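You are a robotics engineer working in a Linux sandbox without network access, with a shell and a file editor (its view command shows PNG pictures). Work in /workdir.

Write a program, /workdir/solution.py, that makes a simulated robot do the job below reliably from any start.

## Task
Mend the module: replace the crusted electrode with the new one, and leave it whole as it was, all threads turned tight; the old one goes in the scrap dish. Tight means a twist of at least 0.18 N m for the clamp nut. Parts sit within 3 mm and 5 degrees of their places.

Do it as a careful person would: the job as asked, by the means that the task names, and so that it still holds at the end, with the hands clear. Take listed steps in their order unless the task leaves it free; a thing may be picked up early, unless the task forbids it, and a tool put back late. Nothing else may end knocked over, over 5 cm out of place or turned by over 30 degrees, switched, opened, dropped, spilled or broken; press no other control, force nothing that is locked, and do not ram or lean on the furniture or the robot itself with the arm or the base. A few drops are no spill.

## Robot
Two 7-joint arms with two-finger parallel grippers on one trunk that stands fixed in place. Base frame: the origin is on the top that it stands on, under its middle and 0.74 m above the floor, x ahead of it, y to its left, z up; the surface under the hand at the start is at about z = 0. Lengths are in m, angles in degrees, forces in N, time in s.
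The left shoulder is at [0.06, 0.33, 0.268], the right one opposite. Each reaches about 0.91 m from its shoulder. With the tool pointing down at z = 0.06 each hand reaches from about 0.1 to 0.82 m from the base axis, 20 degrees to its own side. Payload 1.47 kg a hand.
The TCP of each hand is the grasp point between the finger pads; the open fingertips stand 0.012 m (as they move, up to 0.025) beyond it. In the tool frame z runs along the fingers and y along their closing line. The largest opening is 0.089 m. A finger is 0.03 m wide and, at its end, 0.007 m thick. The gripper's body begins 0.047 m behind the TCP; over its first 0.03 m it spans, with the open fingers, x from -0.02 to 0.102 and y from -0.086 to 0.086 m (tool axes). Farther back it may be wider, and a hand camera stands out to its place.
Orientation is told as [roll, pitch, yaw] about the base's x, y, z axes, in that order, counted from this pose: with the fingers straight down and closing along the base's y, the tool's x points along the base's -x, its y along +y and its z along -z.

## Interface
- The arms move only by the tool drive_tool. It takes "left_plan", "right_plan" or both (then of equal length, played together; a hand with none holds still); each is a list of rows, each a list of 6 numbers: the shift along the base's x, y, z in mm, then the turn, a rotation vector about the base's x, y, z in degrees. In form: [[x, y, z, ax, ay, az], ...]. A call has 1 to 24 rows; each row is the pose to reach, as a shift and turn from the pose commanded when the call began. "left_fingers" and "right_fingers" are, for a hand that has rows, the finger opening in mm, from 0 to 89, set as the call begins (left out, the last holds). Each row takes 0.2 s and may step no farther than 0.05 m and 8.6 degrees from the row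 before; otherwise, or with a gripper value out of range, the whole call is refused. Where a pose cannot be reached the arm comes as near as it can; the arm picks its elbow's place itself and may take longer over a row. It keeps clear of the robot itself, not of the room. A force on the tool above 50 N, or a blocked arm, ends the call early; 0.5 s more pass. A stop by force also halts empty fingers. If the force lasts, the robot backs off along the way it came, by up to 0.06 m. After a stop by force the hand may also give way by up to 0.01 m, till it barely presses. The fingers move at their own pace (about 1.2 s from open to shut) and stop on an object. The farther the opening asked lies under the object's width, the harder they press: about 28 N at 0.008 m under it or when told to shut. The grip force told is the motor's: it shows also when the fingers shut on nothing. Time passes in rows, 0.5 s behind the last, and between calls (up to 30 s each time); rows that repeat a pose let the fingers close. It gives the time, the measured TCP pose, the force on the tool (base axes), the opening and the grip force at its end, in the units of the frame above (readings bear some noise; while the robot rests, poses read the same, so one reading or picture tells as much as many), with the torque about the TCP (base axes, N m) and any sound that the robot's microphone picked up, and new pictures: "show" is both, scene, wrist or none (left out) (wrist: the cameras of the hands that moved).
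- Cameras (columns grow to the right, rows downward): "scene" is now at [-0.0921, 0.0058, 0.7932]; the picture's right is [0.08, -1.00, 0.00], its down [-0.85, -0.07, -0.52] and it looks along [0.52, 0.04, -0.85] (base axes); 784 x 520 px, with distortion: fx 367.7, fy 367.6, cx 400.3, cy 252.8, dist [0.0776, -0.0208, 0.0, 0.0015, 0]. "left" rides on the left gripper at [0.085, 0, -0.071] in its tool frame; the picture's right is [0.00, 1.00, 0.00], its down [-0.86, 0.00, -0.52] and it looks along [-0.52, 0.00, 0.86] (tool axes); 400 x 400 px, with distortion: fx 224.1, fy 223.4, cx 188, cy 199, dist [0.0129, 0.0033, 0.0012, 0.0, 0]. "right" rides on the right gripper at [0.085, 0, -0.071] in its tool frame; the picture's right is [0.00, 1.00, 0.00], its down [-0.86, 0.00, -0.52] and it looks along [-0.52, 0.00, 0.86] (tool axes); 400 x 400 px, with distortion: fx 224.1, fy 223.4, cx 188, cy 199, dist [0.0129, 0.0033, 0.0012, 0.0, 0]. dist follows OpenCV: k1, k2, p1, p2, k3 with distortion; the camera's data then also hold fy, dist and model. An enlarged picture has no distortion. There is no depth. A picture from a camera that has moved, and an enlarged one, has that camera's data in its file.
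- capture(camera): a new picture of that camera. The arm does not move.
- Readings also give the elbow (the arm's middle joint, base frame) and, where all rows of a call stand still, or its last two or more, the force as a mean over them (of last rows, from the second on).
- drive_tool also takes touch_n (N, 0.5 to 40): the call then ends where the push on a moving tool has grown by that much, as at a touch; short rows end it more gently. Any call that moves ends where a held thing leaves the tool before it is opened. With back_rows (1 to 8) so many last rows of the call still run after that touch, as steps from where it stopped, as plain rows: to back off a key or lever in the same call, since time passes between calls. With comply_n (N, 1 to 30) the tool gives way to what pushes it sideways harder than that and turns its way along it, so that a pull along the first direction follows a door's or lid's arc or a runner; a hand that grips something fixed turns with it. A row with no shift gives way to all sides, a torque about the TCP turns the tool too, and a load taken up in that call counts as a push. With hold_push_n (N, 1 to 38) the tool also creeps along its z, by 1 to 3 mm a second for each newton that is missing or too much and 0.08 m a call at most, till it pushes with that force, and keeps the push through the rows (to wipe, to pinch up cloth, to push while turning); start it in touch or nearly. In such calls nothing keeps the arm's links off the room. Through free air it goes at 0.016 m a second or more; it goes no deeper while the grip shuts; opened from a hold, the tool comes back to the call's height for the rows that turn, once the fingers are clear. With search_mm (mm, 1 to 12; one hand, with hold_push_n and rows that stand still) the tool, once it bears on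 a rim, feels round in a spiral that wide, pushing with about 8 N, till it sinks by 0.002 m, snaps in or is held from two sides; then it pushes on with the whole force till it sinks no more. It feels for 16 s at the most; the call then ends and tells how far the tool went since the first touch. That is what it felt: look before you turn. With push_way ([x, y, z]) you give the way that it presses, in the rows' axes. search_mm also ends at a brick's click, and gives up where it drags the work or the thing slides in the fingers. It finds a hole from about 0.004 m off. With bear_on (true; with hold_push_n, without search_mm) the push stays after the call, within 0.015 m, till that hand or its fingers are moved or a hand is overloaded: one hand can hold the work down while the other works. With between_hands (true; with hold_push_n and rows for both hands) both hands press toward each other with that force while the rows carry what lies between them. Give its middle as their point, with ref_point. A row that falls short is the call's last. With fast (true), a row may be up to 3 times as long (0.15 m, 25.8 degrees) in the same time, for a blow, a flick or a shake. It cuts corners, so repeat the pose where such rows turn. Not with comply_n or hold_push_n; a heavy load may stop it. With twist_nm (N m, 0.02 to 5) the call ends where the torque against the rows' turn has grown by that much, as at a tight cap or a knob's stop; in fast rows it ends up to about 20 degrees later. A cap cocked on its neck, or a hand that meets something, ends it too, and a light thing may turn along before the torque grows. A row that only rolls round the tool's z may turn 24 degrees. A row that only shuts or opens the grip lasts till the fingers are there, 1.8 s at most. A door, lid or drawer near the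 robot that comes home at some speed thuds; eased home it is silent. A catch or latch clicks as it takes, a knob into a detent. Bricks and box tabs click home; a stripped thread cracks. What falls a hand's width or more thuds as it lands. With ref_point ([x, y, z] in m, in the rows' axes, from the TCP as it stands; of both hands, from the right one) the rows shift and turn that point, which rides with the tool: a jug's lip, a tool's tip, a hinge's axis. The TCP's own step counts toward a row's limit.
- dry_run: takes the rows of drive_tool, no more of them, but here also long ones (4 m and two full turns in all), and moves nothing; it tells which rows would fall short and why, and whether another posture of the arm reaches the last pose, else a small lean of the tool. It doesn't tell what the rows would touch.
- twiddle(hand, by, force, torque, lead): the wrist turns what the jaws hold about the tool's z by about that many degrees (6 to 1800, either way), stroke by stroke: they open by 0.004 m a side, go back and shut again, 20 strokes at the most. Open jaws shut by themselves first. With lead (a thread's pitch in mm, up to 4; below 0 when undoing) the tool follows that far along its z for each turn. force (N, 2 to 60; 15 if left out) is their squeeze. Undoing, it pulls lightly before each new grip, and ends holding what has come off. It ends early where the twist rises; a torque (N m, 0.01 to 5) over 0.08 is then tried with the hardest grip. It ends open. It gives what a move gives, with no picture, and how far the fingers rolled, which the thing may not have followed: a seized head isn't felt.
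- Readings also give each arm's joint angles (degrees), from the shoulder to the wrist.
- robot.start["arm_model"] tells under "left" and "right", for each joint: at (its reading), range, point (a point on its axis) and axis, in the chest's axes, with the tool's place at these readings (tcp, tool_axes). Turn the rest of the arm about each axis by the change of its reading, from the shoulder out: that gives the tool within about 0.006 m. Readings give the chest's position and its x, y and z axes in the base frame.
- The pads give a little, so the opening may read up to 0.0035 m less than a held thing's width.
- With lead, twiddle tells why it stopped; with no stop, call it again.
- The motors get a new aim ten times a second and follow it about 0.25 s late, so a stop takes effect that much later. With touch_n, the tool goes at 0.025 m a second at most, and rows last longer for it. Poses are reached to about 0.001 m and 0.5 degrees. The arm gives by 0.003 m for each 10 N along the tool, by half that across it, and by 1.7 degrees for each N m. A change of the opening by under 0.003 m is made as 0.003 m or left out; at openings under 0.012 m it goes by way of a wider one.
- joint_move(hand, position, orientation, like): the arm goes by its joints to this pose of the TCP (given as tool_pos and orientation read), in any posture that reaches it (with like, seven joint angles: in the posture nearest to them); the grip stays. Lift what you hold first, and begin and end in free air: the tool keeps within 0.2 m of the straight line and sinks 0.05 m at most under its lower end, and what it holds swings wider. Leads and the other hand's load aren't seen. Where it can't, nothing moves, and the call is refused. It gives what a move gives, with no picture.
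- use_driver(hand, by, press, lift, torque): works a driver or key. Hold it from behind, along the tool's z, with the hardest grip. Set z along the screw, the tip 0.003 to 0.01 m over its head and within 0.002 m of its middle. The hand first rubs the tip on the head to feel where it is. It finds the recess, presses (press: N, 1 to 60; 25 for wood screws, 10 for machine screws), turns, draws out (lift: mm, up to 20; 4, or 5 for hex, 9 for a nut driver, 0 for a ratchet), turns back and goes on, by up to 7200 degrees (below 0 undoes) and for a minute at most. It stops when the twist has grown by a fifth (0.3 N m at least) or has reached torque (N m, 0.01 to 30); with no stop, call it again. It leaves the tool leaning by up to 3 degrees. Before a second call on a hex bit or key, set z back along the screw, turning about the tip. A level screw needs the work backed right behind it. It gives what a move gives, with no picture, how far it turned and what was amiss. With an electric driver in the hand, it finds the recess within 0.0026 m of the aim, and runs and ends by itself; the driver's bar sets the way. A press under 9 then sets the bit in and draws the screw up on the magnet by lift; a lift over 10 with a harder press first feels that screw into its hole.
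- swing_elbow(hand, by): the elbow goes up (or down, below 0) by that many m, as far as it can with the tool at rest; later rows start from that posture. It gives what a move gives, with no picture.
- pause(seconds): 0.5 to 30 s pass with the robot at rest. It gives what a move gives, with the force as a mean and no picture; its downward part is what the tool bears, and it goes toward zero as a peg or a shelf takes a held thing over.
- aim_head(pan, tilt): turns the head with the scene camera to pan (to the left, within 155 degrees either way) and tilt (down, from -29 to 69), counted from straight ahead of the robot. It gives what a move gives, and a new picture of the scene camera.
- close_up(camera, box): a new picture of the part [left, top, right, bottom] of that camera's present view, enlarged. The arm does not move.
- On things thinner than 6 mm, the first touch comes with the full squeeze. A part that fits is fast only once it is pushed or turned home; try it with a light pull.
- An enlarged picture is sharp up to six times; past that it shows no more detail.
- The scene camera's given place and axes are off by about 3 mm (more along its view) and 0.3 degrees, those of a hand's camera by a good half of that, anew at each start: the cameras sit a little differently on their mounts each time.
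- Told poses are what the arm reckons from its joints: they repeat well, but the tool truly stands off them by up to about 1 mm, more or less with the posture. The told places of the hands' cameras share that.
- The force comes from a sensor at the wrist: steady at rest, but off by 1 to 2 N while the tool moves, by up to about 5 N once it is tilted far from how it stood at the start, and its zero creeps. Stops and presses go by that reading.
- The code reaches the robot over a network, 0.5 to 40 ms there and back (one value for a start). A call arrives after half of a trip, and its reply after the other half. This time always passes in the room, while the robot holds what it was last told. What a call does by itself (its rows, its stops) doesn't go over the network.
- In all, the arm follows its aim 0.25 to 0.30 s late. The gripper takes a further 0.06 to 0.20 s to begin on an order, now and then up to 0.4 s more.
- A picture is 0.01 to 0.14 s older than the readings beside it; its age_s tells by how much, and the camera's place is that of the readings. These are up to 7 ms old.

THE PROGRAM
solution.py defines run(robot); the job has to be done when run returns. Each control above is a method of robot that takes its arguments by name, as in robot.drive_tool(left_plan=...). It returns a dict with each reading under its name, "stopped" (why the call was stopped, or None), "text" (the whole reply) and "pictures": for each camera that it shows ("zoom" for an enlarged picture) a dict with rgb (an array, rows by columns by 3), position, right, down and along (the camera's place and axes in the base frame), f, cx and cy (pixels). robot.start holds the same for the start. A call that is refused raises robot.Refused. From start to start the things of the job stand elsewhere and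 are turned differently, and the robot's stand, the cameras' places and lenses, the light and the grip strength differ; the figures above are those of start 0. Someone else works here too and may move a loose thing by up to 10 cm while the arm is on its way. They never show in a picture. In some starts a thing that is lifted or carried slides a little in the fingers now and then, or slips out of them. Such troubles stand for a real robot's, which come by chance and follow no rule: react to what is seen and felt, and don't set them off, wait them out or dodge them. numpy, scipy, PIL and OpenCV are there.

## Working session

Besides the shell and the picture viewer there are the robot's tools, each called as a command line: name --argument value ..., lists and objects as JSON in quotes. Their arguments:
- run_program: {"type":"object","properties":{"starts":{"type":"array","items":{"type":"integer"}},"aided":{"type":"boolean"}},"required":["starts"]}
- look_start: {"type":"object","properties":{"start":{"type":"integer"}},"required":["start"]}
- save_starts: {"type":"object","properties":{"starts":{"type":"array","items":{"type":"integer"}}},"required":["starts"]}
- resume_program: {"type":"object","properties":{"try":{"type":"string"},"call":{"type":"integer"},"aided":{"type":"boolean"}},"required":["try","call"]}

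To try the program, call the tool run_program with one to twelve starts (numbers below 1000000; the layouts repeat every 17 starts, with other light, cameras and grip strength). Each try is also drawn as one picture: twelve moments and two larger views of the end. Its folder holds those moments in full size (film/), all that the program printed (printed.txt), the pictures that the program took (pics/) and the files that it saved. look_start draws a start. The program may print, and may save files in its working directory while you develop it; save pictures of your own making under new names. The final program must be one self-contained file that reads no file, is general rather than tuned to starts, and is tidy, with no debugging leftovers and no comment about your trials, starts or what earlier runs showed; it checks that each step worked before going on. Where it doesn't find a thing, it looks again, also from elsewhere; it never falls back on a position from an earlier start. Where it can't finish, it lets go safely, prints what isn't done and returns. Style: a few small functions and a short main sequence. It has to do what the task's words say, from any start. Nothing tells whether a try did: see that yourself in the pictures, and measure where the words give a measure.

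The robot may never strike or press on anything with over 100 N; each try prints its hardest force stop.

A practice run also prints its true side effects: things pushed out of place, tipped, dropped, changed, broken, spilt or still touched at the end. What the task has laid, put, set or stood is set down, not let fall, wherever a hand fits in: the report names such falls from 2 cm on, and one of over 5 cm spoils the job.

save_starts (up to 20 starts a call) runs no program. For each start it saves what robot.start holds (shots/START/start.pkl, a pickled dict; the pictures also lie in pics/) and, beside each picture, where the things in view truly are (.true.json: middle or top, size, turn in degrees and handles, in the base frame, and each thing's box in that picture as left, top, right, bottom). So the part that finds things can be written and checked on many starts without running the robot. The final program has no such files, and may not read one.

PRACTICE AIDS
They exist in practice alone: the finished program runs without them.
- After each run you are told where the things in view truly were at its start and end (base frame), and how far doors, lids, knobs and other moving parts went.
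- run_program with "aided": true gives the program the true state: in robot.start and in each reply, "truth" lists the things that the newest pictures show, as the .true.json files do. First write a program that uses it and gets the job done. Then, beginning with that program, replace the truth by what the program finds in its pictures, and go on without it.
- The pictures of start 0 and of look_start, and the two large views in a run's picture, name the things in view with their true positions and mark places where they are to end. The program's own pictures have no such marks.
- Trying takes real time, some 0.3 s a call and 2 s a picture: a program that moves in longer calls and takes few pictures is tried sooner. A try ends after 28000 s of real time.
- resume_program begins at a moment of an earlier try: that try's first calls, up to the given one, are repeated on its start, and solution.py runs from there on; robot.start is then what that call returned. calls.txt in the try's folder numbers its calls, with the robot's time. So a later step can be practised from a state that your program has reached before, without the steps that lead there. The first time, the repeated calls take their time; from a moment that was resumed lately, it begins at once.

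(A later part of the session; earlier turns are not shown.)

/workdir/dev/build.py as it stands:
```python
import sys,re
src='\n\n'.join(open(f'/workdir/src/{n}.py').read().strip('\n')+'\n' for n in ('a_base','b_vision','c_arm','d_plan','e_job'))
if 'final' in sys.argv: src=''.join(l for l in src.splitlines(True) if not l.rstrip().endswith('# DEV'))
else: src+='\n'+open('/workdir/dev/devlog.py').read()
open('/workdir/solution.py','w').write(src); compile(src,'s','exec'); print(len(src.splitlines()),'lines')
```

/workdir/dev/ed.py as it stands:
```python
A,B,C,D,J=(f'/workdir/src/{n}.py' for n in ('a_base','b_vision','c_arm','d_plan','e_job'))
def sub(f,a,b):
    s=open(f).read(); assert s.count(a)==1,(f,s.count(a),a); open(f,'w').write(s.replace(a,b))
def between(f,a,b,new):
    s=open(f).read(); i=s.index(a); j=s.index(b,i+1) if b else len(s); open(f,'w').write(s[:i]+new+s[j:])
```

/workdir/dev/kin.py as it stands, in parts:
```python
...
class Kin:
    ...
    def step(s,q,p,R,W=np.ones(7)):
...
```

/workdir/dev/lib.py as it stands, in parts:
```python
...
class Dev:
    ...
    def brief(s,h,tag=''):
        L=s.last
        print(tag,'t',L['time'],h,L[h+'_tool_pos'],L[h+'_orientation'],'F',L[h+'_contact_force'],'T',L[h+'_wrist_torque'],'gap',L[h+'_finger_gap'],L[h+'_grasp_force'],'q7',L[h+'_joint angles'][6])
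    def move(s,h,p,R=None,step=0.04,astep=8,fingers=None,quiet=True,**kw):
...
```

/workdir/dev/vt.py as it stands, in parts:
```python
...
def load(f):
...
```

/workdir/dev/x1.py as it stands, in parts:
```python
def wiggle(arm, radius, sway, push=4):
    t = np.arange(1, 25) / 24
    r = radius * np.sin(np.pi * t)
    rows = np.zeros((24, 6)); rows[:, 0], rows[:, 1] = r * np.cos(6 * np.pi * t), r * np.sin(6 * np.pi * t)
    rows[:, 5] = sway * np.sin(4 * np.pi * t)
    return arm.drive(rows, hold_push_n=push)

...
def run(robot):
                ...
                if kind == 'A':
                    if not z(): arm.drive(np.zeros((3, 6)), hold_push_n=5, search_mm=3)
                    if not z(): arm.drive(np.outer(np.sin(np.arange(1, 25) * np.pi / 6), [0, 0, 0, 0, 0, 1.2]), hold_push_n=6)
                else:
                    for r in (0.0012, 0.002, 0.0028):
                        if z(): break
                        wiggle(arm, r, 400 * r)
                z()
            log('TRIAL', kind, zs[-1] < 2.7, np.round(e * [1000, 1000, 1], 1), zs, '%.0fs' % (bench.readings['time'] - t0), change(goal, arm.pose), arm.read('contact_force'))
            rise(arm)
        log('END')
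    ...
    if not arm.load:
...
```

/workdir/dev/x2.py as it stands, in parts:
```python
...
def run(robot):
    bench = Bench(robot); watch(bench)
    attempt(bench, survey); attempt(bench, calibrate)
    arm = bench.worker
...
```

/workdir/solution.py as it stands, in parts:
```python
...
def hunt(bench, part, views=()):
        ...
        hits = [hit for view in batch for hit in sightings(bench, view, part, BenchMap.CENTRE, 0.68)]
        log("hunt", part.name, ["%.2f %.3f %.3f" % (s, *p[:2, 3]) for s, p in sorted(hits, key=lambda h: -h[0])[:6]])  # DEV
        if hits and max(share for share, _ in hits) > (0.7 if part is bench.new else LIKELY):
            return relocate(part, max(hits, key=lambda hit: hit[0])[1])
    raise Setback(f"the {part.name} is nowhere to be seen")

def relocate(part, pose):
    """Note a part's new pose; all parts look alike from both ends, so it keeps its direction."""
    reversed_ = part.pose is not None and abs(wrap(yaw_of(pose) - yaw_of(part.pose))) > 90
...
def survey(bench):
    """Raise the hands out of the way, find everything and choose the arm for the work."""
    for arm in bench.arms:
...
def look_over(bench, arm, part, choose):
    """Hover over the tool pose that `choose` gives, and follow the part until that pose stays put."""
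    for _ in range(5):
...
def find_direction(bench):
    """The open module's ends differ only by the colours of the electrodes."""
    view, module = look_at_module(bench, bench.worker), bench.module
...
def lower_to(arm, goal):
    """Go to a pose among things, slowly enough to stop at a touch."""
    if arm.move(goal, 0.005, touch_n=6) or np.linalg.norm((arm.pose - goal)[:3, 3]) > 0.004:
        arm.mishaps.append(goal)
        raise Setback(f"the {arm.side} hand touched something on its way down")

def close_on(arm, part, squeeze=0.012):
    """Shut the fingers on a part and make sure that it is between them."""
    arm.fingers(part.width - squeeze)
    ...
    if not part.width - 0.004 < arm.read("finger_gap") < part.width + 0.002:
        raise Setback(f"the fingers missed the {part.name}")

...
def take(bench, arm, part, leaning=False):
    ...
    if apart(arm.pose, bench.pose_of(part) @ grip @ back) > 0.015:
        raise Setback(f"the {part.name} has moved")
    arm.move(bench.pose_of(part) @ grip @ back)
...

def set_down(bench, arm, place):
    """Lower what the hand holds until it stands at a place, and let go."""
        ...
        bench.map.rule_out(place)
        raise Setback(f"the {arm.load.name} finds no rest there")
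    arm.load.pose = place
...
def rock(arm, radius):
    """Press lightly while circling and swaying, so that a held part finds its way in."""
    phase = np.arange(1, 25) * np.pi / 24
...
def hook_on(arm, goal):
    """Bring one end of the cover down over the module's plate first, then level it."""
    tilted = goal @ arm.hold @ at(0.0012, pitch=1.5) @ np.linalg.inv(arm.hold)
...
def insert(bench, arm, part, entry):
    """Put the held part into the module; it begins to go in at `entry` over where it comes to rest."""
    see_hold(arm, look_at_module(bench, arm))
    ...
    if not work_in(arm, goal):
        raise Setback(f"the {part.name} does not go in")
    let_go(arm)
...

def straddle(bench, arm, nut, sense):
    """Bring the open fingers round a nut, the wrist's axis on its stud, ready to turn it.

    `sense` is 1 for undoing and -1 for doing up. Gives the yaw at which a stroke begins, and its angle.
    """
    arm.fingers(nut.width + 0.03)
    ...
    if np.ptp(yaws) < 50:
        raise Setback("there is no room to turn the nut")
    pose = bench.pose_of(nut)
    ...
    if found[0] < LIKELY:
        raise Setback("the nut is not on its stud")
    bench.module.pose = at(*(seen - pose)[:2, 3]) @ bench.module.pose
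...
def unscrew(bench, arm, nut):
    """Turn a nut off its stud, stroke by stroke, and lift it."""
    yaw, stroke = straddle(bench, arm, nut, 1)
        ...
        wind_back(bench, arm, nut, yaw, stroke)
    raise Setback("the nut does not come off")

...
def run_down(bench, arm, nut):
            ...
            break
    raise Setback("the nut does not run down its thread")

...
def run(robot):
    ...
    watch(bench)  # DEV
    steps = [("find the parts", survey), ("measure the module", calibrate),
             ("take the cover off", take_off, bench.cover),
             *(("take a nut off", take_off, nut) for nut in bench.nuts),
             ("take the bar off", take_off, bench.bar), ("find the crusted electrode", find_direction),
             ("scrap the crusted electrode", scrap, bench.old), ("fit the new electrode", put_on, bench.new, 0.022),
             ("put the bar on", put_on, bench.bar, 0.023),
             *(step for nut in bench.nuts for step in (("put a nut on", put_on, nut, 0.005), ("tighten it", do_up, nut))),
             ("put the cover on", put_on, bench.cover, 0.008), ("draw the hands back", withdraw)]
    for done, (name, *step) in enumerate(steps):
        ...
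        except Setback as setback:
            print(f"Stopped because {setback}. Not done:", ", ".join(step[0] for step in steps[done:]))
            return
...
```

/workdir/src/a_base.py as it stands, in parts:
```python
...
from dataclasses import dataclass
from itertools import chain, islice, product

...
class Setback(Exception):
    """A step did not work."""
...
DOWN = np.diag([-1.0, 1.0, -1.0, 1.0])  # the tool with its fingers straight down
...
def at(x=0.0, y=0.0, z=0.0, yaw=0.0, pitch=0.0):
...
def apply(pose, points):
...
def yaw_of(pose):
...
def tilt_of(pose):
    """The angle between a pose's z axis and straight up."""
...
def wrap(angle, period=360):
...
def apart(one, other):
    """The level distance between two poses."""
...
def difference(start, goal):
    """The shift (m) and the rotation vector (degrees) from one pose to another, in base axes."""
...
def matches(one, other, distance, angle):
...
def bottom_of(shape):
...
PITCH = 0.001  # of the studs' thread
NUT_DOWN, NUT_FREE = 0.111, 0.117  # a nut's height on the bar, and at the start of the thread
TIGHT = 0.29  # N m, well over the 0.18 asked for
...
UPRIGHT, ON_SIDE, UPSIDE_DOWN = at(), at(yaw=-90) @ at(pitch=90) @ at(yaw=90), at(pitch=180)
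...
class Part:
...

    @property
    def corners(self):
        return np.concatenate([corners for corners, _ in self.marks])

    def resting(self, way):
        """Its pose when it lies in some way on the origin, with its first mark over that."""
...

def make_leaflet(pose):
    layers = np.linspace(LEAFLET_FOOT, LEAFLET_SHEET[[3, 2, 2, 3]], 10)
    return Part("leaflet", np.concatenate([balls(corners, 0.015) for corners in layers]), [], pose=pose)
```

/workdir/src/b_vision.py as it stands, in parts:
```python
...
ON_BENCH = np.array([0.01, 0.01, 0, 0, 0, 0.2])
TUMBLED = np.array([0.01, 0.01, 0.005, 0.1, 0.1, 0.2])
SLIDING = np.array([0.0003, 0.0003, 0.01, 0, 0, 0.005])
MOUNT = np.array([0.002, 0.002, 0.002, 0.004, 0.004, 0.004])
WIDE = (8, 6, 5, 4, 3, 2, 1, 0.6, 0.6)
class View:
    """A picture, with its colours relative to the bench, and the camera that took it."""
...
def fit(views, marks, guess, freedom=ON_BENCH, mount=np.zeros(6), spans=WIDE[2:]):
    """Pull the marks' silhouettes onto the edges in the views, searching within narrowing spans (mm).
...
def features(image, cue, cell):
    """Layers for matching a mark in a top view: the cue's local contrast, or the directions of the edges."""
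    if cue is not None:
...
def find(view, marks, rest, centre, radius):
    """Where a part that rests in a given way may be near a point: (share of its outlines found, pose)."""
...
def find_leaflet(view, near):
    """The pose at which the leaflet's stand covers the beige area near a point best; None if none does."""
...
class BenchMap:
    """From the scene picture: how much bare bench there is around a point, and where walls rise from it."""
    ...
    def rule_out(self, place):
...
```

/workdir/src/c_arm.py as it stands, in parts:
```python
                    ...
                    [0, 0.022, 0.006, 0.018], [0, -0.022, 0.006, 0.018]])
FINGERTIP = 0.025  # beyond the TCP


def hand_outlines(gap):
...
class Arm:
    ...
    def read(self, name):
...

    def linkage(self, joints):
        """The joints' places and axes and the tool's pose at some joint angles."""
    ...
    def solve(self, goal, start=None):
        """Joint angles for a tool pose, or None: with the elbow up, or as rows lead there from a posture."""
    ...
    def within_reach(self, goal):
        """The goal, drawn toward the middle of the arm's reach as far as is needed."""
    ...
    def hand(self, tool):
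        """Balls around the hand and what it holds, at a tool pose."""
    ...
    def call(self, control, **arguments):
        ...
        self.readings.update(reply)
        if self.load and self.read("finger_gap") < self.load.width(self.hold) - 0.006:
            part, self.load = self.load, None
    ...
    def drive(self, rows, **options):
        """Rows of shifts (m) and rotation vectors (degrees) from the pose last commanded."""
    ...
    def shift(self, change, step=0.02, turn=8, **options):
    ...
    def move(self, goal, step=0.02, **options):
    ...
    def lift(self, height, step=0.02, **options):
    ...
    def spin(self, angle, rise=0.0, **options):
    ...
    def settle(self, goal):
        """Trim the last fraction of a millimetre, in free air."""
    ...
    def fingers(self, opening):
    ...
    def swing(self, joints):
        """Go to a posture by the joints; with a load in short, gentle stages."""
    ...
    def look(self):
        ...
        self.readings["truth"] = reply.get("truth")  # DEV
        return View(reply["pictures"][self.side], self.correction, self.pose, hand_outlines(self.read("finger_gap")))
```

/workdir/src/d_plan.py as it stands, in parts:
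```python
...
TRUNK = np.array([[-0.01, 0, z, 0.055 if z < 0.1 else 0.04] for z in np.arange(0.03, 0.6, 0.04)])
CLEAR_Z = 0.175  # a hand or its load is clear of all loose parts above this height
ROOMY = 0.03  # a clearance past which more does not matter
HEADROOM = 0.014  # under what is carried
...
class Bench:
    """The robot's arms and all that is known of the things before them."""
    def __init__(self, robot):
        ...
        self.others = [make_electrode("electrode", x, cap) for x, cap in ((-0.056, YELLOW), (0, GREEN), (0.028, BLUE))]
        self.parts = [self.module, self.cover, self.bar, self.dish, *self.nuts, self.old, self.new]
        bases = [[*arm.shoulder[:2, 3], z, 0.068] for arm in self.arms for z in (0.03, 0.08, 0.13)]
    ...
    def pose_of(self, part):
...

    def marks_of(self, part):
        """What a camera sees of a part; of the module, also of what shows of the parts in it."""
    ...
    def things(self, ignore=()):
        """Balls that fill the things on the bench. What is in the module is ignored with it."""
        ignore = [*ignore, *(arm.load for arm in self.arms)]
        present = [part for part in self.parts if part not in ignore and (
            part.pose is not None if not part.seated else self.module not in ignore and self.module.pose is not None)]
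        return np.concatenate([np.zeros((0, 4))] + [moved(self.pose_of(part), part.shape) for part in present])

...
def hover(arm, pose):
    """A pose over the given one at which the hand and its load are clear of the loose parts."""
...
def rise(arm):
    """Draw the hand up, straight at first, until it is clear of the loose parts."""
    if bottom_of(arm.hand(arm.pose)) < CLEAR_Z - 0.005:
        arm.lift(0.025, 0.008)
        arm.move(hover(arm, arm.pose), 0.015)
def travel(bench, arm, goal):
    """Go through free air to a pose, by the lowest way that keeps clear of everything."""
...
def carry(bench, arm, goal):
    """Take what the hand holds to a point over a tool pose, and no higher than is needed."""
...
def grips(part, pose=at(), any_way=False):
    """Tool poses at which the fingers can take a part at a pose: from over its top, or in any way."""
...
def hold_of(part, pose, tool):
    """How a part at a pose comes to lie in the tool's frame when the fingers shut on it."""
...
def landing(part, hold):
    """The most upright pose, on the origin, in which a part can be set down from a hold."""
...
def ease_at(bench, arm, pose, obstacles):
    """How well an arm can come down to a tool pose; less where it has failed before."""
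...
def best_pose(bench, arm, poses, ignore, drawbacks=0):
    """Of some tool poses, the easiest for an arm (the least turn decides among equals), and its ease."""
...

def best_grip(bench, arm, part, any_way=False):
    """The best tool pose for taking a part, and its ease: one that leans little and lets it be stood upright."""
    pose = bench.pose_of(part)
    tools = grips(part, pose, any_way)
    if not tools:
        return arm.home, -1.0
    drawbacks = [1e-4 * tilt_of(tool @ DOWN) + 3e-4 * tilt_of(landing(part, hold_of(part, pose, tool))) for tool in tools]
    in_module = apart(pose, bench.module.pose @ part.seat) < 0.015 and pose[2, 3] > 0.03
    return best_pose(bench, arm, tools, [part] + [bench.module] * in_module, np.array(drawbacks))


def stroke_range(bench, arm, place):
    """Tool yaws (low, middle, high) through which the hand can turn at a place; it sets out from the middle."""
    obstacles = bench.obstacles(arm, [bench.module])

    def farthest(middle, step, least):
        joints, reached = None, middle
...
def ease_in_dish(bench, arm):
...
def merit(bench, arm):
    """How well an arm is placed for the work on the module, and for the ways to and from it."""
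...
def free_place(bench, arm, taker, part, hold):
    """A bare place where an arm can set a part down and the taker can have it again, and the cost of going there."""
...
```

```bash
cd /workdir; python3 - <<'EOF'
import sys; sys.path.insert(0,'dev')
from ed import *
sub(A,'from itertools import chain, islice, product','from itertools import product')
sub(D,'CLEAR_Z = 0.175  # a hand or its load is clear of all loose parts above this height\n','')
sub(C,'FINGERTIP = 0.025  # beyond the TCP\n','FINGERTIP = 0.025  # beyond the TCP\nCLEAR_Z = 0.175  # a hand or its load is clear of all loose parts above this height\n')
sub(C,'    def linkage(self','''    @property
    def is_low(self):
        return bottom_of(self.hand(self.pose)) < CLEAR_Z - 0.005

    def linkage(self''')
sub(D,'    if bottom_of(arm.hand(arm.pose)) < CLEAR_Z - 0.005:\n','    if arm.is_low:\n')
between(D,'def best_grip','def stroke_range','''def best_grip(bench, arm, part, any_way=False):
    """The best tool pose for taking a part, and its ease: one that leans little and suits what comes next."""
    pose, seat = bench.pose_of(part), bench.module.pose @ part.seat
    tools = grips(part, pose, any_way)
    if not tools:
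        raise Setback(f"the {part.name} lies so that it cannot be taken")
    drawbacks = np.array([1e-4 * tilt_of(tool @ DOWN) + 3e-4 * tilt_of(landing(part, hold_of(part, pose, tool)))
                          for tool in tools])
    if part in (bench.cover, bench.bar) and not any_way:
        obstacles = bench.obstacles(arm, [part, bench.module])
        drawbacks -= [min(0.015, ease_at(bench, arm, seat @ np.linalg.inv(pose) @ tool, obstacles)) for tool in tools]
    in_module = apart(pose, seat) < 0.015 and pose[2, 3] > 0.03
    return best_pose(bench, arm, tools, [part] + [bench.module] * in_module, drawbacks - drawbacks.min())


''')
sub(D,'''    def marks_of(self, part):''','''    def anchor(self, part):
        """What has to be found to know where a part is."""
        return self.module if part.seated else part

    def marks_of(self, part):''')
between(D,'        present = [part','        return np.concatenate([np.zeros','''        present = [part for part in self.parts
                   if self.anchor(part).pose is not None and part not in ignore and self.anchor(part) not in ignore]
''')
EOF
cat > src/e_job.py <<'EOF'
# ---------------------------------------------------------------- finding things

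SURE, FAIR, LIKELY = 0.8, 0.55, 0.45  # shares of an outline that must be found


def aim_head(bench, pan):
    return View(bench.robot.aim_head(pan=pan, tilt=62)["pictures"]["scene"])


def sightings(bench, views, part, rests, centre, radius):
    """Where a part may be, as (share, pose) with the best first, leaving out the places of the other things."""
    taken, distinct = bench.things([part]), []
    hits = [hit for view, rest in product(views, rests) for hit in find(view, bench.marks_of(part), rest, centre, radius)]
    for share, pose in sorted(hits, key=lambda hit: -hit[0]):
        gaps = (cdist(apply(pose, part.shape[:, :3]), taken[:, :3]) - taken[:, 3]).min(1, initial=1)
        if share > LIKELY and np.mean(gaps < 0.004) < 0.3 and not any(
                matches(pose, other, 0.004, 10) or part.round and np.abs(pose - other)[:, 2:].max() < 0.004
                for _, other in distinct):
            distinct.append((share, pose))
    return distinct


def sweep(bench, part, ways, views=()):
    """Sightings of a part on the whole bench: in the views given, then with the head and the hands turned."""
    def best_in(batch):
        hits = sightings(bench, batch, part, [part.resting(way) for way in ways], [*BenchMap.CENTRE, 0], 0.68)
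        log("sweep", part.name, ["%.2f %.3f %.3f" % (s, *p[:2, 3]) for s, p in hits[:6]])  # DEV
        return hits[:4]

    yield from best_in(views)
    for pan in (0, 45, -45, 100, -100):
        for arm in bench.arms:
            travel(bench, arm, arm.within_reach(at(z=-0.04) @ arm.home @ at(yaw=pan)))
        yield from best_in([aim_head(bench, pan), *(arm.look() for arm in bench.arms)])
    raise Setback(f"the {part.name} is nowhere to be seen")


def relocate(part, pose):
    """Note a part's new pose; all parts look alike from both ends, so it keeps its direction."""
    part.pose = pose @ at(yaw=180 * (pose[:3, 0] @ part.pose[:3, 0] < 0))


def lose(part, why):
    """Note that a part has to be looked for; gives the setback to raise."""
    part.lost = True
    return Setback(f"the {part.name} {why}")


def locate(bench, arm, part):
    """Find a part again with the hand's camera, as someone may have moved it; gives the view if it shows it."""
    view, part = arm.look(), bench.anchor(part)
    pose, (share,), _ = fit([view], bench.marks_of(part), part.pose, mount=MOUNT * (arm is not bench.worker))
    log("locate", part.name, round(share, 2), change(part.pose, pose), against_truth(part, pose))  # DEV
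    if share < SURE:
        hits = sightings(bench, [view], part, [at(*-part.pose[:2, 3]) @ part.pose], [*part.pose[:2, 3], 0], 0.13)
        if hits and hits[0][0] > max(share + 0.1, FAIR):
            share, pose = hits[0]
            log("   sighted", round(share, 2), change(part.pose, pose), against_truth(part, pose))  # DEV
    if share < LIKELY:
        return None
    relocate(part, pose)
    return view


def look_over(bench, arm, part, choose):
    """Hover over the tool pose that `choose` gives, and follow the part until that pose stays put."""
    goal = choose()
    for _ in range(5):
        travel(bench, arm, hover(arm, goal))
        view = locate(bench, arm, part)
        if view is None:
            break
        before, goal = goal, choose()
        if matches(before, goal, 0.02, 20):
            return view, goal
    raise lose(bench.anchor(part), "is not where it was")


def look_at_module(bench):
    """Find the module with the worker's hand crosswise over it."""
    arm, spots = bench.worker, [at(z=0.19, yaw=yaw) @ DOWN @ at(-0.075) for yaw in (90, 270)]
    return look_over(bench, arm, bench.module, lambda: best_pose(
        bench, arm, [hover(arm, bench.module.pose @ spot) for spot in spots], [bench.module])[0])[0]


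def look_round(bench, arm, place):
    """Four views of a place from over it, with the wrist turned different ways."""
    low, _, high = stroke_range(bench, arm, at(*place[:2, 3], 0.205))
    views = []
    for z, yaw in zip((0.26, 0.205, 0.26, 0.205), np.linspace(low, high, 4)):
        pose = at(*place[:2, 3], z, yaw) @ DOWN
        options = [arm.within_reach(at(z=more) @ pose) for more in (0, 0.08, 0.16)]
        travel(bench, arm, best_pose(bench, arm, options, [], np.array([0, 0.015, 0.016]))[0])
        views.append(arm.look())
    return views


def inspect(bench, part, place):
    """Look round a place for a part that may lie there in any way; True if it is found."""
    arm = min(bench.arms, key=lambda each: apart(each.shoulder, place) - 0.25 * (each is bench.worker))
    views, module, rests = look_round(bench, arm, place), bench.module.pose, [part.resting(way) for way in part.ways]

    def judge(guess, freedom, doubt, seated=False):
        pose, shares, _ = fit(views, bench.marks_of(part), guess, freedom, spans=WIDE)
        return np.sort(shares)[1:].mean() - doubt, pose, seated

    hits, verdicts = sightings(bench, views, part, rests, [*place[:2, 3], 0], 0.25)[:8], []
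    if part.seat is not None and apart(place, module) < 0.22:
        hits += [hit for z in (0.045, 0.1) for hit in sightings(bench, views, part, rests, [*module[:2, 3], z], 0.13)[:5]]
        verdicts += [judge(at(*place[:2, 3], z, yaw_of(place)), TUMBLED, 0.1) for z in np.arange(0.045, place[2, 3], 0.01)]
        verdicts += [judge(module @ part.seat, TUMBLED / 100, -0.05, seated=True)]
    verdicts += [judge(pose, *model) for _, pose in hits for model in ((ON_BENCH, 0), (TUMBLED, 0.1))]
    score, pose, seated = max(verdicts, key=lambda verdict: verdict[0], default=(0, None, False))
    show_verdicts(part, verdicts, views)  # DEV
    if score > LIKELY:
        part.pose, part.seated = bench.pose_of(part), seated
        relocate(part, pose)
    return score > LIKELY


def recover(bench, part):
    """Find a lost part: near where it was, or else wherever something looks like it."""
    tried, leads = [bench.pose_of(part)], sweep(bench, part, part.ways)
    while not inspect(bench, part, tried[-1]):
        tried.append(next(pose for _, pose in leads if all(apart(pose, place) > 0.08 for place in tried)))


def survey(bench):
    """Raise the hands out of the way, find everything and choose the arm for the work."""
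    def spot(part, least):
        part.pose = next(pose for share, pose in sweep(bench, part, [UPRIGHT], views) if share > least)

    for arm in bench.arms:
        arm.lift(0.43 - arm.pose[2, 3], 0.04)
    for arm in bench.arms:
        arm.swing(arm.solve(arm.home))
    views = [aim_head(bench, 0), *(arm.look() for arm in bench.arms)]
    spot(bench.module, LIKELY)
    bench.leaflet.pose = find_leaflet(views[0], bench.module.pose[:3, 3])
    spot(bench.dish, LIKELY)
    spot(bench.new, 0.65)
    known = np.concatenate([bench.things(), bench.stands[bench.stands[:, 2] < 0.3], *(arm.at_home for arm in bench.arms)])
    bench.map = BenchMap(views[0], known, [bench.module.pose, bench.dish.pose, at(0.13, 0.13), at(0.13, -0.13)])
    bench.worker = max(bench.arms, key=lambda arm: merit(bench, arm))
    log("worker", bench.worker.side, np.round(bench.map.walls, 2).tolist())  # DEV


def calibrate(bench):
    """Learn how the worker's camera really sits, from several views of the module."""
    arm, module = bench.worker, bench.module
    views = look_round(bench, arm, module.pose)
    pose, shares, correction = fit(views, bench.marks_of(module), module.pose, mount=MOUNT, spans=WIDE)
    log("calibrate", shares.round(2), change(np.eye(4), correction), against_truth(module, pose))  # DEV
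    if shares.mean() < FAIR or shares.min() < 0.3:
        raise lose(module, "is not seen alike from all sides")
    module.pose, arm.correction = pose, arm.correction @ correction


def find_direction(bench):
    """The open module's ends differ only by the colours of the electrodes."""
    view, module = look_at_module(bench), bench.module
    shares = [fit([view], bench.marks_of(module), module.pose @ at(yaw=yaw))[1][0] for yaw in (0, 180)]
    log("direction", np.round(shares, 2))  # DEV
    if shares[1] > shares[0]:
        for electrode in (bench.old, bench.new, *bench.others):
            electrode.seat = at(-2 * electrode.seat[0, 3]) @ electrode.seat
    confirm(bench, bench.old, view)


def confirm(bench, part, view):
    """Make sure that a view shows a part where it is thought to be."""
    pose, (share,), _ = fit([view], part.marks[:1], bench.pose_of(part))
    log("confirm", part.name, round(share, 2), change(bench.pose_of(part), pose))  # DEV
    if share < LIKELY or apart(pose, bench.pose_of(part)) > 0.005:
        raise lose(part, "is not in its place")


# ---------------------------------------------------------------- taking and placing

def lower_to(arm, goal):
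    """Go to a pose among things, slowly enough to stop at a touch."""
    if arm.move(goal, 0.005, touch_n=6) or not matches(arm.pose, goal, 0.004, 5):
        arm.mishaps.append(goal)
        raise Setback(f"the {arm.side} hand touched something on its way down")


def close_on(arm, part, squeeze=0.012):
    """Shut the fingers on a part and make sure that it is between them."""
    width = part.width(np.linalg.inv(arm.pose) @ (arm.pose @ DOWN if part.round else part.pose))
    arm.fingers(width - squeeze)
    part.round or log("gap", part.name, arm.read("finger_gap"), arm.read("grasp_force"), arm.read("contact_force"))  # DEV
    if not width - 0.004 < arm.read("finger_gap") < width + 0.002:
        raise Setback(f"the fingers missed the {part.name}")


def see_hold(arm, freedom=SLIDING):
    """Note how the held part lies in the fingers; gives how well it is seen."""
    pose, (share,), _ = fit([arm.look()], arm.load.marks, arm.pose @ arm.hold, freedom, spans=WIDE[2 * (freedom is ON_BENCH):])
    log("hold", arm.load.name, round(share, 2), change(arm.hold, np.linalg.inv(arm.pose) @ pose), held(arm))  # DEV
    if share > 0.4:
        arm.hold = np.linalg.inv(arm.pose) @ pose
    return share


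def let_go(arm, place):
    part, arm.load = arm.load, None
    part.pose = place
    arm.fingers(part.width(arm.hold) + 0.012)
    rise(arm)


def pick_up(arm, part):
    """With the fingers shut on a part: see how it lies in them, and lift it off."""
    start = arm.pose
    arm.load, arm.hold = part, hold_of(part, part.pose, start)
    if see_hold(arm, ON_BENCH) < 0.25 or arm.lift(0.008, 0.004, touch_n=10):
        arm.move(start, touch_n=10)
        let_go(arm, part.pose)
        raise lose(part, "does not come with the fingers")
    log("lifted", arm.read("contact_force"))  # DEV
    part.seated = part.lost = False


def take(bench, arm, part, any_way=False):
    _, tool = look_over(bench, arm, part, lambda: best_grip(bench, arm, part, any_way)[0])
    grip, back = np.linalg.inv(bench.pose_of(part)) @ tool, at(z=-0.04)
    log("take", part.name, arm.side, "lean %.0f tilt %.0f" % (tilt_of(tool @ DOWN), tilt_of(bench.pose_of(part))))  # DEV
    if ease_at(bench, arm, tool, bench.obstacles(arm, [part, bench.module])) < -0.02:
        raise lose(part, "is out of reach")
    arm.fingers(part.width(np.linalg.inv(grip)) + 0.03)
    lower_to(arm, tool @ back)
    if not locate(bench, arm, part) or apart(tool, bench.pose_of(part) @ grip) > 0.015:
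        raise Setback(f"the {part.name} has moved")
    part.pose = bench.pose_of(part)
    arm.move(part.pose @ grip @ back)
    lower_to(arm, part.pose @ grip)
    arm.settle(part.pose @ grip)
    close_on(arm, part)
    pick_up(arm, part)


def set_down(bench, arm, place):
    """Carry what the hand holds to a place, lower it until it stands, and let go."""
    goal = place @ np.linalg.inv(arm.hold)
    carry(bench, arm, goal)
    arm.move(at(z=0.012) @ goal, 0.005, touch_n=4)
    touched = arm.move(at(z=-0.008) @ goal, 0.002, touch_n=3)
    log("set_down", arm.load.name, bool(touched), change(goal, arm.pose), place[:3, 3].round(3), round(tilt_of(place)))  # DEV
    if not touched or arm.pose[2, 3] > goal[2, 3] + 0.018:
        bench.map.rule_out(place)
        raise Setback(f"the {arm.load.name} finds no rest there")
    let_go(arm, place)


def park(bench, arm, taker):
    set_down(bench, arm, free_place(bench, arm, taker, arm.load, arm.hold)[0])


def relay(bench, part, taker):
    """Move a part, with the hand that can best take it, to a free place where the taker can have it."""
    if part.seated:
        arm = bench.worker
        (unscrew if part.round else take)(bench, arm, part)
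    else:
        arm = max(bench.arms, key=lambda each: best_grip(bench, each, part, True)[1] + 0.003 * (each is taker))
        take(bench, arm, part, any_way=True)
    park(bench, arm, taker)


def make_handy(bench, arm, part):
    """See to it that a part stands upright where an arm can easily take it from above."""
    for _ in range(4):
        if arm is bench.worker if part.seated else tilt_of(part.pose) < 5 and best_grip(bench, arm, part)[1] > 0.008:
            return
        relay(bench, part, arm)
    raise Setback(f"the {part.name} cannot be stood within reach")


def rock(arm, radius):
    """Press lightly while circling and swaying, so that a held part finds its way in."""
    phase = np.arange(1, 25) * np.pi / 24
    circle = radius * np.sin(phase)[:, None] * np.c_[np.cos(6 * phase), np.sin(6 * phase)]
    arm.drive(np.c_[circle, np.zeros((24, 3)), 400 * radius * np.sin(4 * phase)], hold_push_n=4)


def feel_round(arm, radius):
    arm.drive(np.zeros((3, 6)), hold_push_n=5, search_mm=1000 * radius)


def hook_on(arm, place):
    """Bring one end of the cover down over the module's plate first, then level it."""
    goal, tilted = (pose @ np.linalg.inv(arm.hold) for pose in (place, place @ at(0.0012, pitch=1.5)))
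    if not arm.move(at(z=0.014) @ tilted, 0.005, touch_n=4):
        arm.move(at(z=-0.003) @ tilted, 0.002, touch_n=3)
    sway = np.outer(0.0015 * np.sin(np.arange(1, 13) * np.pi / 6), place[:3, 1])
    arm.drive(np.c_[sway, np.zeros((12, 3))], hold_push_n=4)
    arm.shift(difference(tilted, goal) * [1, 1, 0, 1, 1, 1], 0.0005, 0.2, hold_push_n=4)


def is_down(arm, place):
    """Whether the held part has come down to a place; it may have slid in the fingers on the way."""
    def height():
        return (arm.pose @ arm.hold - place)[2, 3]

    if height() > 0.0017:
        see_hold(arm)
    log("is_down", arm.load.name, change(place, arm.pose @ arm.hold), arm.read("contact_force"))  # DEV
    return height() < 0.0017


def insert(bench, arm, part, entry):
    """Put the held part into the module; it begins to go in at `entry` over where it comes to rest."""
    turns = range(0, 360, 30) if part.round else (0, 180) if part is bench.new else (0,)
    goals = [bench.module.pose @ part.seat @ at(yaw=yaw) @ np.linalg.inv(arm.hold) for yaw in turns]
    place = best_pose(bench, arm, goals, [bench.module])[0] @ arm.hold
    carry(bench, arm, place @ np.linalg.inv(arm.hold))
    see_hold(arm)
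    goal = place @ np.linalg.inv(arm.hold)
    if part is bench.cover:
        lower_to(arm, at(z=0.03) @ goal)
        hook_on(arm, place)
    else:
        lower_to(arm, at(z=entry + 0.008) @ goal)
        arm.settle(at(z=entry + 0.006) @ goal)
        arm.move(at(z=-0.005) @ goal, 0.002, touch_n=3)
    remedies = [(rock, 0.0012), (rock, 0.002), (rock, 0.0028)]
    remedies.insert(0 if part in (bench.new, bench.bar) else 3, (feel_round, 0.003))
    while not is_down(arm, place):
        if not remedies:
            raise Setback(f"the {part.name} does not go in")
        remedy, radius = remedies.pop(0)
        remedy(arm, radius)
    part.seated = True
    let_go(arm, place)


# ---------------------------------------------------------------- the nuts

AJAR, SOFT, HARD = 0.0356, 0.006, 0.018  # the fingers' opening between strokes; squeezes under a nut's width


def stroke_start(bench, nut, yaw):
    return grips(nut, at(*bench.pose_of(nut)[:3, 3], yaw))[0]


def straddle(bench, arm, nut, sense):
    """Bring the open fingers round a nut, the wrist's axis on its stud, ready to turn it.

    `sense` is 1 for undoing and -1 for doing up. Gives the yaw at which a stroke begins, and its angle.
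    """
    arm.fingers(AJAR + 0.022)
    look_at_module(bench)
    yaws = stroke_range(bench, arm, stroke_start(bench, nut, 0))[::sense]
    if np.ptp(yaws) < 50:
        raise Setback("there is no room to turn the nut")
    pose, above = bench.pose_of(nut), at(z=0.024) @ stroke_start(bench, nut, yaws[1])
    travel(bench, arm, hover(arm, above))
    lower_to(arm, above)
    views = [arm.look()]
    arm.spin(yaws[0] - yaws[1])
    seen, shares, _ = fit(views + [arm.look()], nut.marks[:1], pose, ON_BENCH + [0, 0, 0.003, 0, 0, 0])
    log("straddle", np.round(yaws), shares.round(2), change(pose, seen))  # DEV
    if shares.mean() < LIKELY:
        raise lose(nut, "is not on its stud")
    bench.module.pose = at(*(seen - pose)[:2, 3]) @ bench.module.pose
    nut.seat[2, 3] = np.clip(seen[2, 3], NUT_DOWN, NUT_FREE)
    arm.fingers(AJAR)
    lower_to(arm, stroke_start(bench, nut, yaws[0]))
    arm.settle(stroke_start(bench, nut, yaws[0]))
    return yaws[0], yaws[2] - yaws[0]


def turn_nut(arm, nut, stroke, squeeze, **options):
    """Grip a nut and turn it through a stroke, following its thread; gives the angle that it went."""
    def height_after(angle):
        return np.clip(nut.seat[2, 3] + PITCH * angle / 360, NUT_DOWN, NUT_FREE)

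    close_on(arm, nut, squeeze)
    yaw = yaw_of(arm.pose)
    stopped = arm.spin(stroke, 0 if "hold_push_n" in options else height_after(stroke) - nut.seat[2, 3], **options)
    angle = stroke / 2 + wrap(yaw_of(arm.pose) - yaw - stroke / 2)
    nut.seat[2, 3] = height_after(angle)
    log("stroke", round(angle), "%.1f" % (1000 * (nut.seat[2, 3] - NUT_DOWN)), arm.read("contact_force"), twist(arm), stopped and stopped[:40])  # DEV
    return angle, stopped


def wind_back(bench, arm, nut, yaw, stroke):
    """Let go of a nut and return to the beginning of the stroke."""
    arm.fingers(AJAR)
    arm.spin(-stroke / 2 - wrap(yaw_of(arm.pose) - yaw - stroke / 2))
    if not matches(arm.pose, stroke_start(bench, nut, yaw), 0.0009, 5):
        arm.settle(stroke_start(bench, nut, yaw))


def unscrew(bench, arm, nut):
    """Turn a nut off its stud, stroke by stroke, and lift it."""
    yaw, stroke = straddle(bench, arm, nut, 1)
    for count in range(int(3600 / stroke)):
        at_top = nut.seat[2, 3] >= NUT_FREE
        turn_nut(arm, nut, stroke, HARD if at_top or not count else SOFT)
        if at_top:
            start = arm.pose
            if not arm.lift(0.004, 0.001, touch_n=2.5):
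                nut.pose = arm.pose @ np.linalg.inv(grips(nut)[0])
                return pick_up(arm, nut)
            log("tug", count, arm.read("contact_force"))  # DEV
            arm.move(start)
        wind_back(bench, arm, nut, yaw, stroke)
    raise Setback("the nut does not come off")


def twist(arm):
    return arm.read("wrist_torque")[2]


def tighten(arm, nut):
    """Turn a nut that seems to be down a little at a time; True once it is tight."""
    rest = twist(arm)
    close_on(arm, nut, HARD)
    for _ in range(25):
        arm.spin(-2)
        if twist(arm) - rest > TIGHT:
            log("tight", _, twist(arm), rest, arm.read("contact_force"))  # DEV
            return True
    return False


def screw_down(bench, arm, nut):
    """Turn a nut that sits on its stud down to the bar, and tighten it."""
    yaw, stroke = straddle(bench, arm, nut, -1)
    turned, expected, balks = 0, 360 * (nut.seat[2, 3] - NUT_DOWN) / PITCH, 0
    while turned < expected + 1100 and balks < 3:
        angle, stopped = turn_nut(arm, nut, stroke, SOFT, twist_nm=0.1, **({"hold_push_n": 3} if turned < 300 else {}))
        turned, balks = turned - angle, balks + 1 if angle > -30 else 0
        wind_back(bench, arm, nut, yaw, stroke)
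        if stopped and turned > expected - 700:
            log("down", turned, expected)  # DEV
            if tighten(arm, nut):
                nut.seat[2, 3] = NUT_DOWN
                arm.fingers(AJAR)
                return rise(arm)
            wind_back(bench, arm, nut, yaw, stroke)
    raise lose(nut, "does not run down its thread")


# ---------------------------------------------------------------- the job

def take_off(bench, part):
    if part.seated:
        relay(bench, part, bench.worker)


def scrap(bench, part):
    """Stand a part in the scrap dish."""
    def over_dish(hold):
        spots = [at(x, 0, 0.004, yaw) for x in (0, 0.012, -0.012) for yaw in range(0, 360, 45)]
        return best_pose(bench, arm, [bench.dish.pose @ spot @ np.linalg.inv(hold) for spot in spots], [bench.dish])[0]

    def look_at_dish():
        return look_over(bench, arm, bench.dish, lambda: over_dish(np.linalg.inv(grips(part)[0])))[0]

    arm = max(bench.arms, key=lambda each: ease_in_dish(bench, each) + 0.025 * (each is bench.worker))
    make_handy(bench, arm, part)
    look_at_dish()
    take(bench, arm, part)
    carry(bench, arm, over_dish(arm.hold))
    if not locate(bench, arm, bench.dish):
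        raise lose(bench.dish, "is not where it was")
    set_down(bench, arm, over_dish(arm.hold) @ arm.hold)
    confirm(bench, part, look_at_dish())


def put_on(bench, part, entry):
    if not part.seated:
        make_handy(bench, bench.worker, part)
        look_at_module(bench)
        take(bench, bench.worker, part)
        insert(bench, bench.worker, part, entry)
    confirm(bench, part, look_at_module(bench))


def fasten(bench, nut):
    put_on(bench, nut, 0.005)
    screw_down(bench, bench.worker, nut)


def withdraw(bench):
    for arm in bench.arms:
        travel(bench, arm, arm.home)


def regroup(bench):
    """Get the hands empty and clear; find what has been lost, and stand it on the bench."""
    for arm in bench.arms:
        if arm.load:
            park(bench, arm, bench.worker)
        elif arm.is_low:
            arm.fingers(min(0.089, arm.read("finger_gap") + 0.012))
            rise(arm)
    for part in bench.parts:
        if part.lost:
            recover(bench, part)
            if part.seat is not None:
                relay(bench, part, bench.worker)
            part.lost = False


def attempt(bench, step, *arguments):
    """Do a step; after a setback, regroup and try it again."""
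    for tries_left in range(7, -1, -1):
        try:
            regroup(bench)
            return step(bench, *arguments)
        except Setback as setback:
            log("SETBACK", setback)  # DEV
            if not tries_left:
                raise


def give_up(bench):
    """Put down what is held, right where it is, and draw the hands back."""
    for arm in bench.arms:
        with suppress(Setback):
            if arm.load:
                arm.lift(-0.3, 0.005, touch_n=3)
                let_go(arm, arm.pose @ arm.hold)
            arm.fingers(min(0.089, arm.read("finger_gap") + 0.012))
            rise(arm)
    with suppress(Setback):
        withdraw(bench)


def run(robot):
    bench = Bench(robot)
    watch(bench)  # DEV
    steps = [("find the parts", survey),
             ("measure the module", calibrate),
             ("take the cover off", take_off, bench.cover),
             *(("take a nut off", take_off, nut) for nut in bench.nuts),
             ("take the bar off", take_off, bench.bar),
             ("find the crusted electrode", find_direction),
             ("scrap the crusted electrode", scrap, bench.old),
             ("fit the new electrode", put_on, bench.new, 0.022),
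             ("put the bar on", put_on, bench.bar, 0.023),
             *(("screw a nut tight", fasten, nut) for nut in bench.nuts),
             ("put the cover on", put_on, bench.cover, 0.008),
             ("draw the hands back", withdraw)]
    for done, (name, *step) in enumerate(steps):
        log("==", name)  # DEV
        try:
            attempt(bench, *step)
        except Setback as setback:
            give_up(bench)
            print(f"Stopped because {setback}. Not done:", ", ".join(step[0] for step in steps[done:]))
            return
EOF
python3 - <<'EOF'
import sys; sys.path.insert(0,'/workdir/dev')
from ed import *
sub(A,'def make_leaflet(pose):','def make_leaflet():')
sub(A,'for corners in layers]), [], pose=pose)','for corners in layers]), [])')
sub(D,'''        self.parts = [self.module, self.cover, self.bar, self.dish, *self.nuts, self.old, self.new]''','''        self.leaflet = make_leaflet()
        self.parts = [self.module, self.dish, self.leaflet, self.cover, *self.nuts, self.bar, self.old, self.new]''')
EOF
cat > dev/devlog.py <<'EOF'
_B=[]
def watch(b):
    _B.append(b); np.set_printoptions(suppress=True,linewidth=200); 
    try: np.set_printoptions(legacy='1.25')
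    except Exception: pass
def log(*a):
    t=_B[0].readings.get('time',0) if _B else 0
    with open('log.txt','a') as f: print('%6.1f'%t,*a,file=f)
    if a[0] in ('SETBACK',): print('%6.1f'%t,*a)
def change(a,b):
    d=difference(a,b); return '(%.1f %.1f %.1f | %.1f %.1f %.1f)'%tuple(d*np.repeat([1000,1],3))
def held(arm):
    return 'knob %s'%np.round(1000*apply(arm.hold,arm.load.knob.mean(0)),1)
_N={'module':'electrode module','cover':'electrode cover','nut':'clamp nut','bar':'clamp bar','dish':'scrap dish'}
def _truths(part):
    T=_B[0].readings.get('truth') or []
    return [t for t in (T['things'] if isinstance(T,dict) else T) if t['name']==_N.get(part.name,part.name) and 'centre' in t]
def against_truth(part,pose):
    T=_truths(part)
    if not T: return ''
    k=apply(pose,part.corners); c=(k.min(0)+k.max(0))/2
    t=min(T,key=lambda t:np.linalg.norm(np.array(t['centre'][:2])-c[:2]))
    return 'truth err %.1f %.1f yaw %.1f z %.3f/%.3f tilt %s/%.0f'%(*(1000*(c[:2]-t['centre'][:2])),wrap(yaw_of(pose)-t['yaw'],180),t['centre'][2],c[2],t['tilt'],tilt_of(pose))
def after_slip(arm,part,reply):
    log('slip',part.name,'at',part.pose[:3,3].round(3),reply['stopped'])
def show_verdicts(part,verdicts,views):
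    log('inspect',part.name,[{k:t[k] for k in ('centre','yaw','tilt')} for t in _truths(part)])
    for s,p,seated in sorted(verdicts,key=lambda v:-v[0])[:4]+[v for v in verdicts if v[2]]: log('    %.2f'%s,p[:3,3].round(3),'seated'*seated,'tilt %.0f'%tilt_of(p),against_truth(part,p))
EOF
python3 dev/build.py; sed -n 1,8p dev/t2.py; cat dev/t1.py
```

```text
1479 lines
import sys,time,pickle; sys.path.insert(0,'dev')
from data import *
def log(*a): pass
exec(''.join(open(f'src/{n}.py').read() for n in ('a_base','b_vision','c_arm','d_plan')))
D={9:(.226,-.174,-119),11:(.203,-.178,-71)}
class Fake: start=pickle.load(open('shots/0/start.pkl','rb'))
def setq(a,q):
    T=a.chain(q)[2]; a.readings.update({a.side+'_joint angles':q,a.side+'_tool_pos':T[:3,3],a.side+'_orientation':Rotation.from_matrix((T@DOWN)[:3,:3]).as_euler('xyz',degrees=True)})
import sys,time; sys.path.insert(0,'dev')
from data import *
exec(open('src/a_base.py').read()+open('src/b_vision.py').read())
m=make_module(); marks=m.marks+[(apply(p.seat,c),q) for p in (make_cover(),make_nut(-.088),make_nut(.088)) for c,q in p.marks]
D={9:(.226,-.174,-119),11:(.203,-.178,-71)}
def err(T,t,per=180): return '%5.1f %4.1f'%(np.linalg.norm(T[:2,3]-t['centre'][:2])*1000,wrap(yaw_of(T)-t['yaw'],per))
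for s,d in surveys():
    t=truth(s%17)
    if s%17 in D: e=D[s%17]; t['scrap dish']=dict(centre=e[:2],yaw=e[2])
    for cam in ('scene','left','right'):
        if cam not in d: continue
        v=View(d[cam]); line=f'{s%17:2d} {cam:5s}'; t0=time.time()
        for name,mk in (('electrode module',marks),('new electrode',make_electrode('n',RED,0).marks),('scrap dish',make_dish().marks)):
            h=find(v,mk,np.array([.35,0]),.68)
            line+=' | '+(('%.2f '%h[0][0]+err(h[0][1],t[name])+(' (%.2f)'%h[1][0] if len(h)>1 else '       ')) if h else 'none'+' '*18)
        if cam=='scene':
            L=find_leaflet(v,np.array(t['electrode module']['centre'])); line+=' | '+(err(L,t['module leaflet'],360) if L is not None else 'none')
        print(line,'%.1fs'%(time.time()-t0))
```

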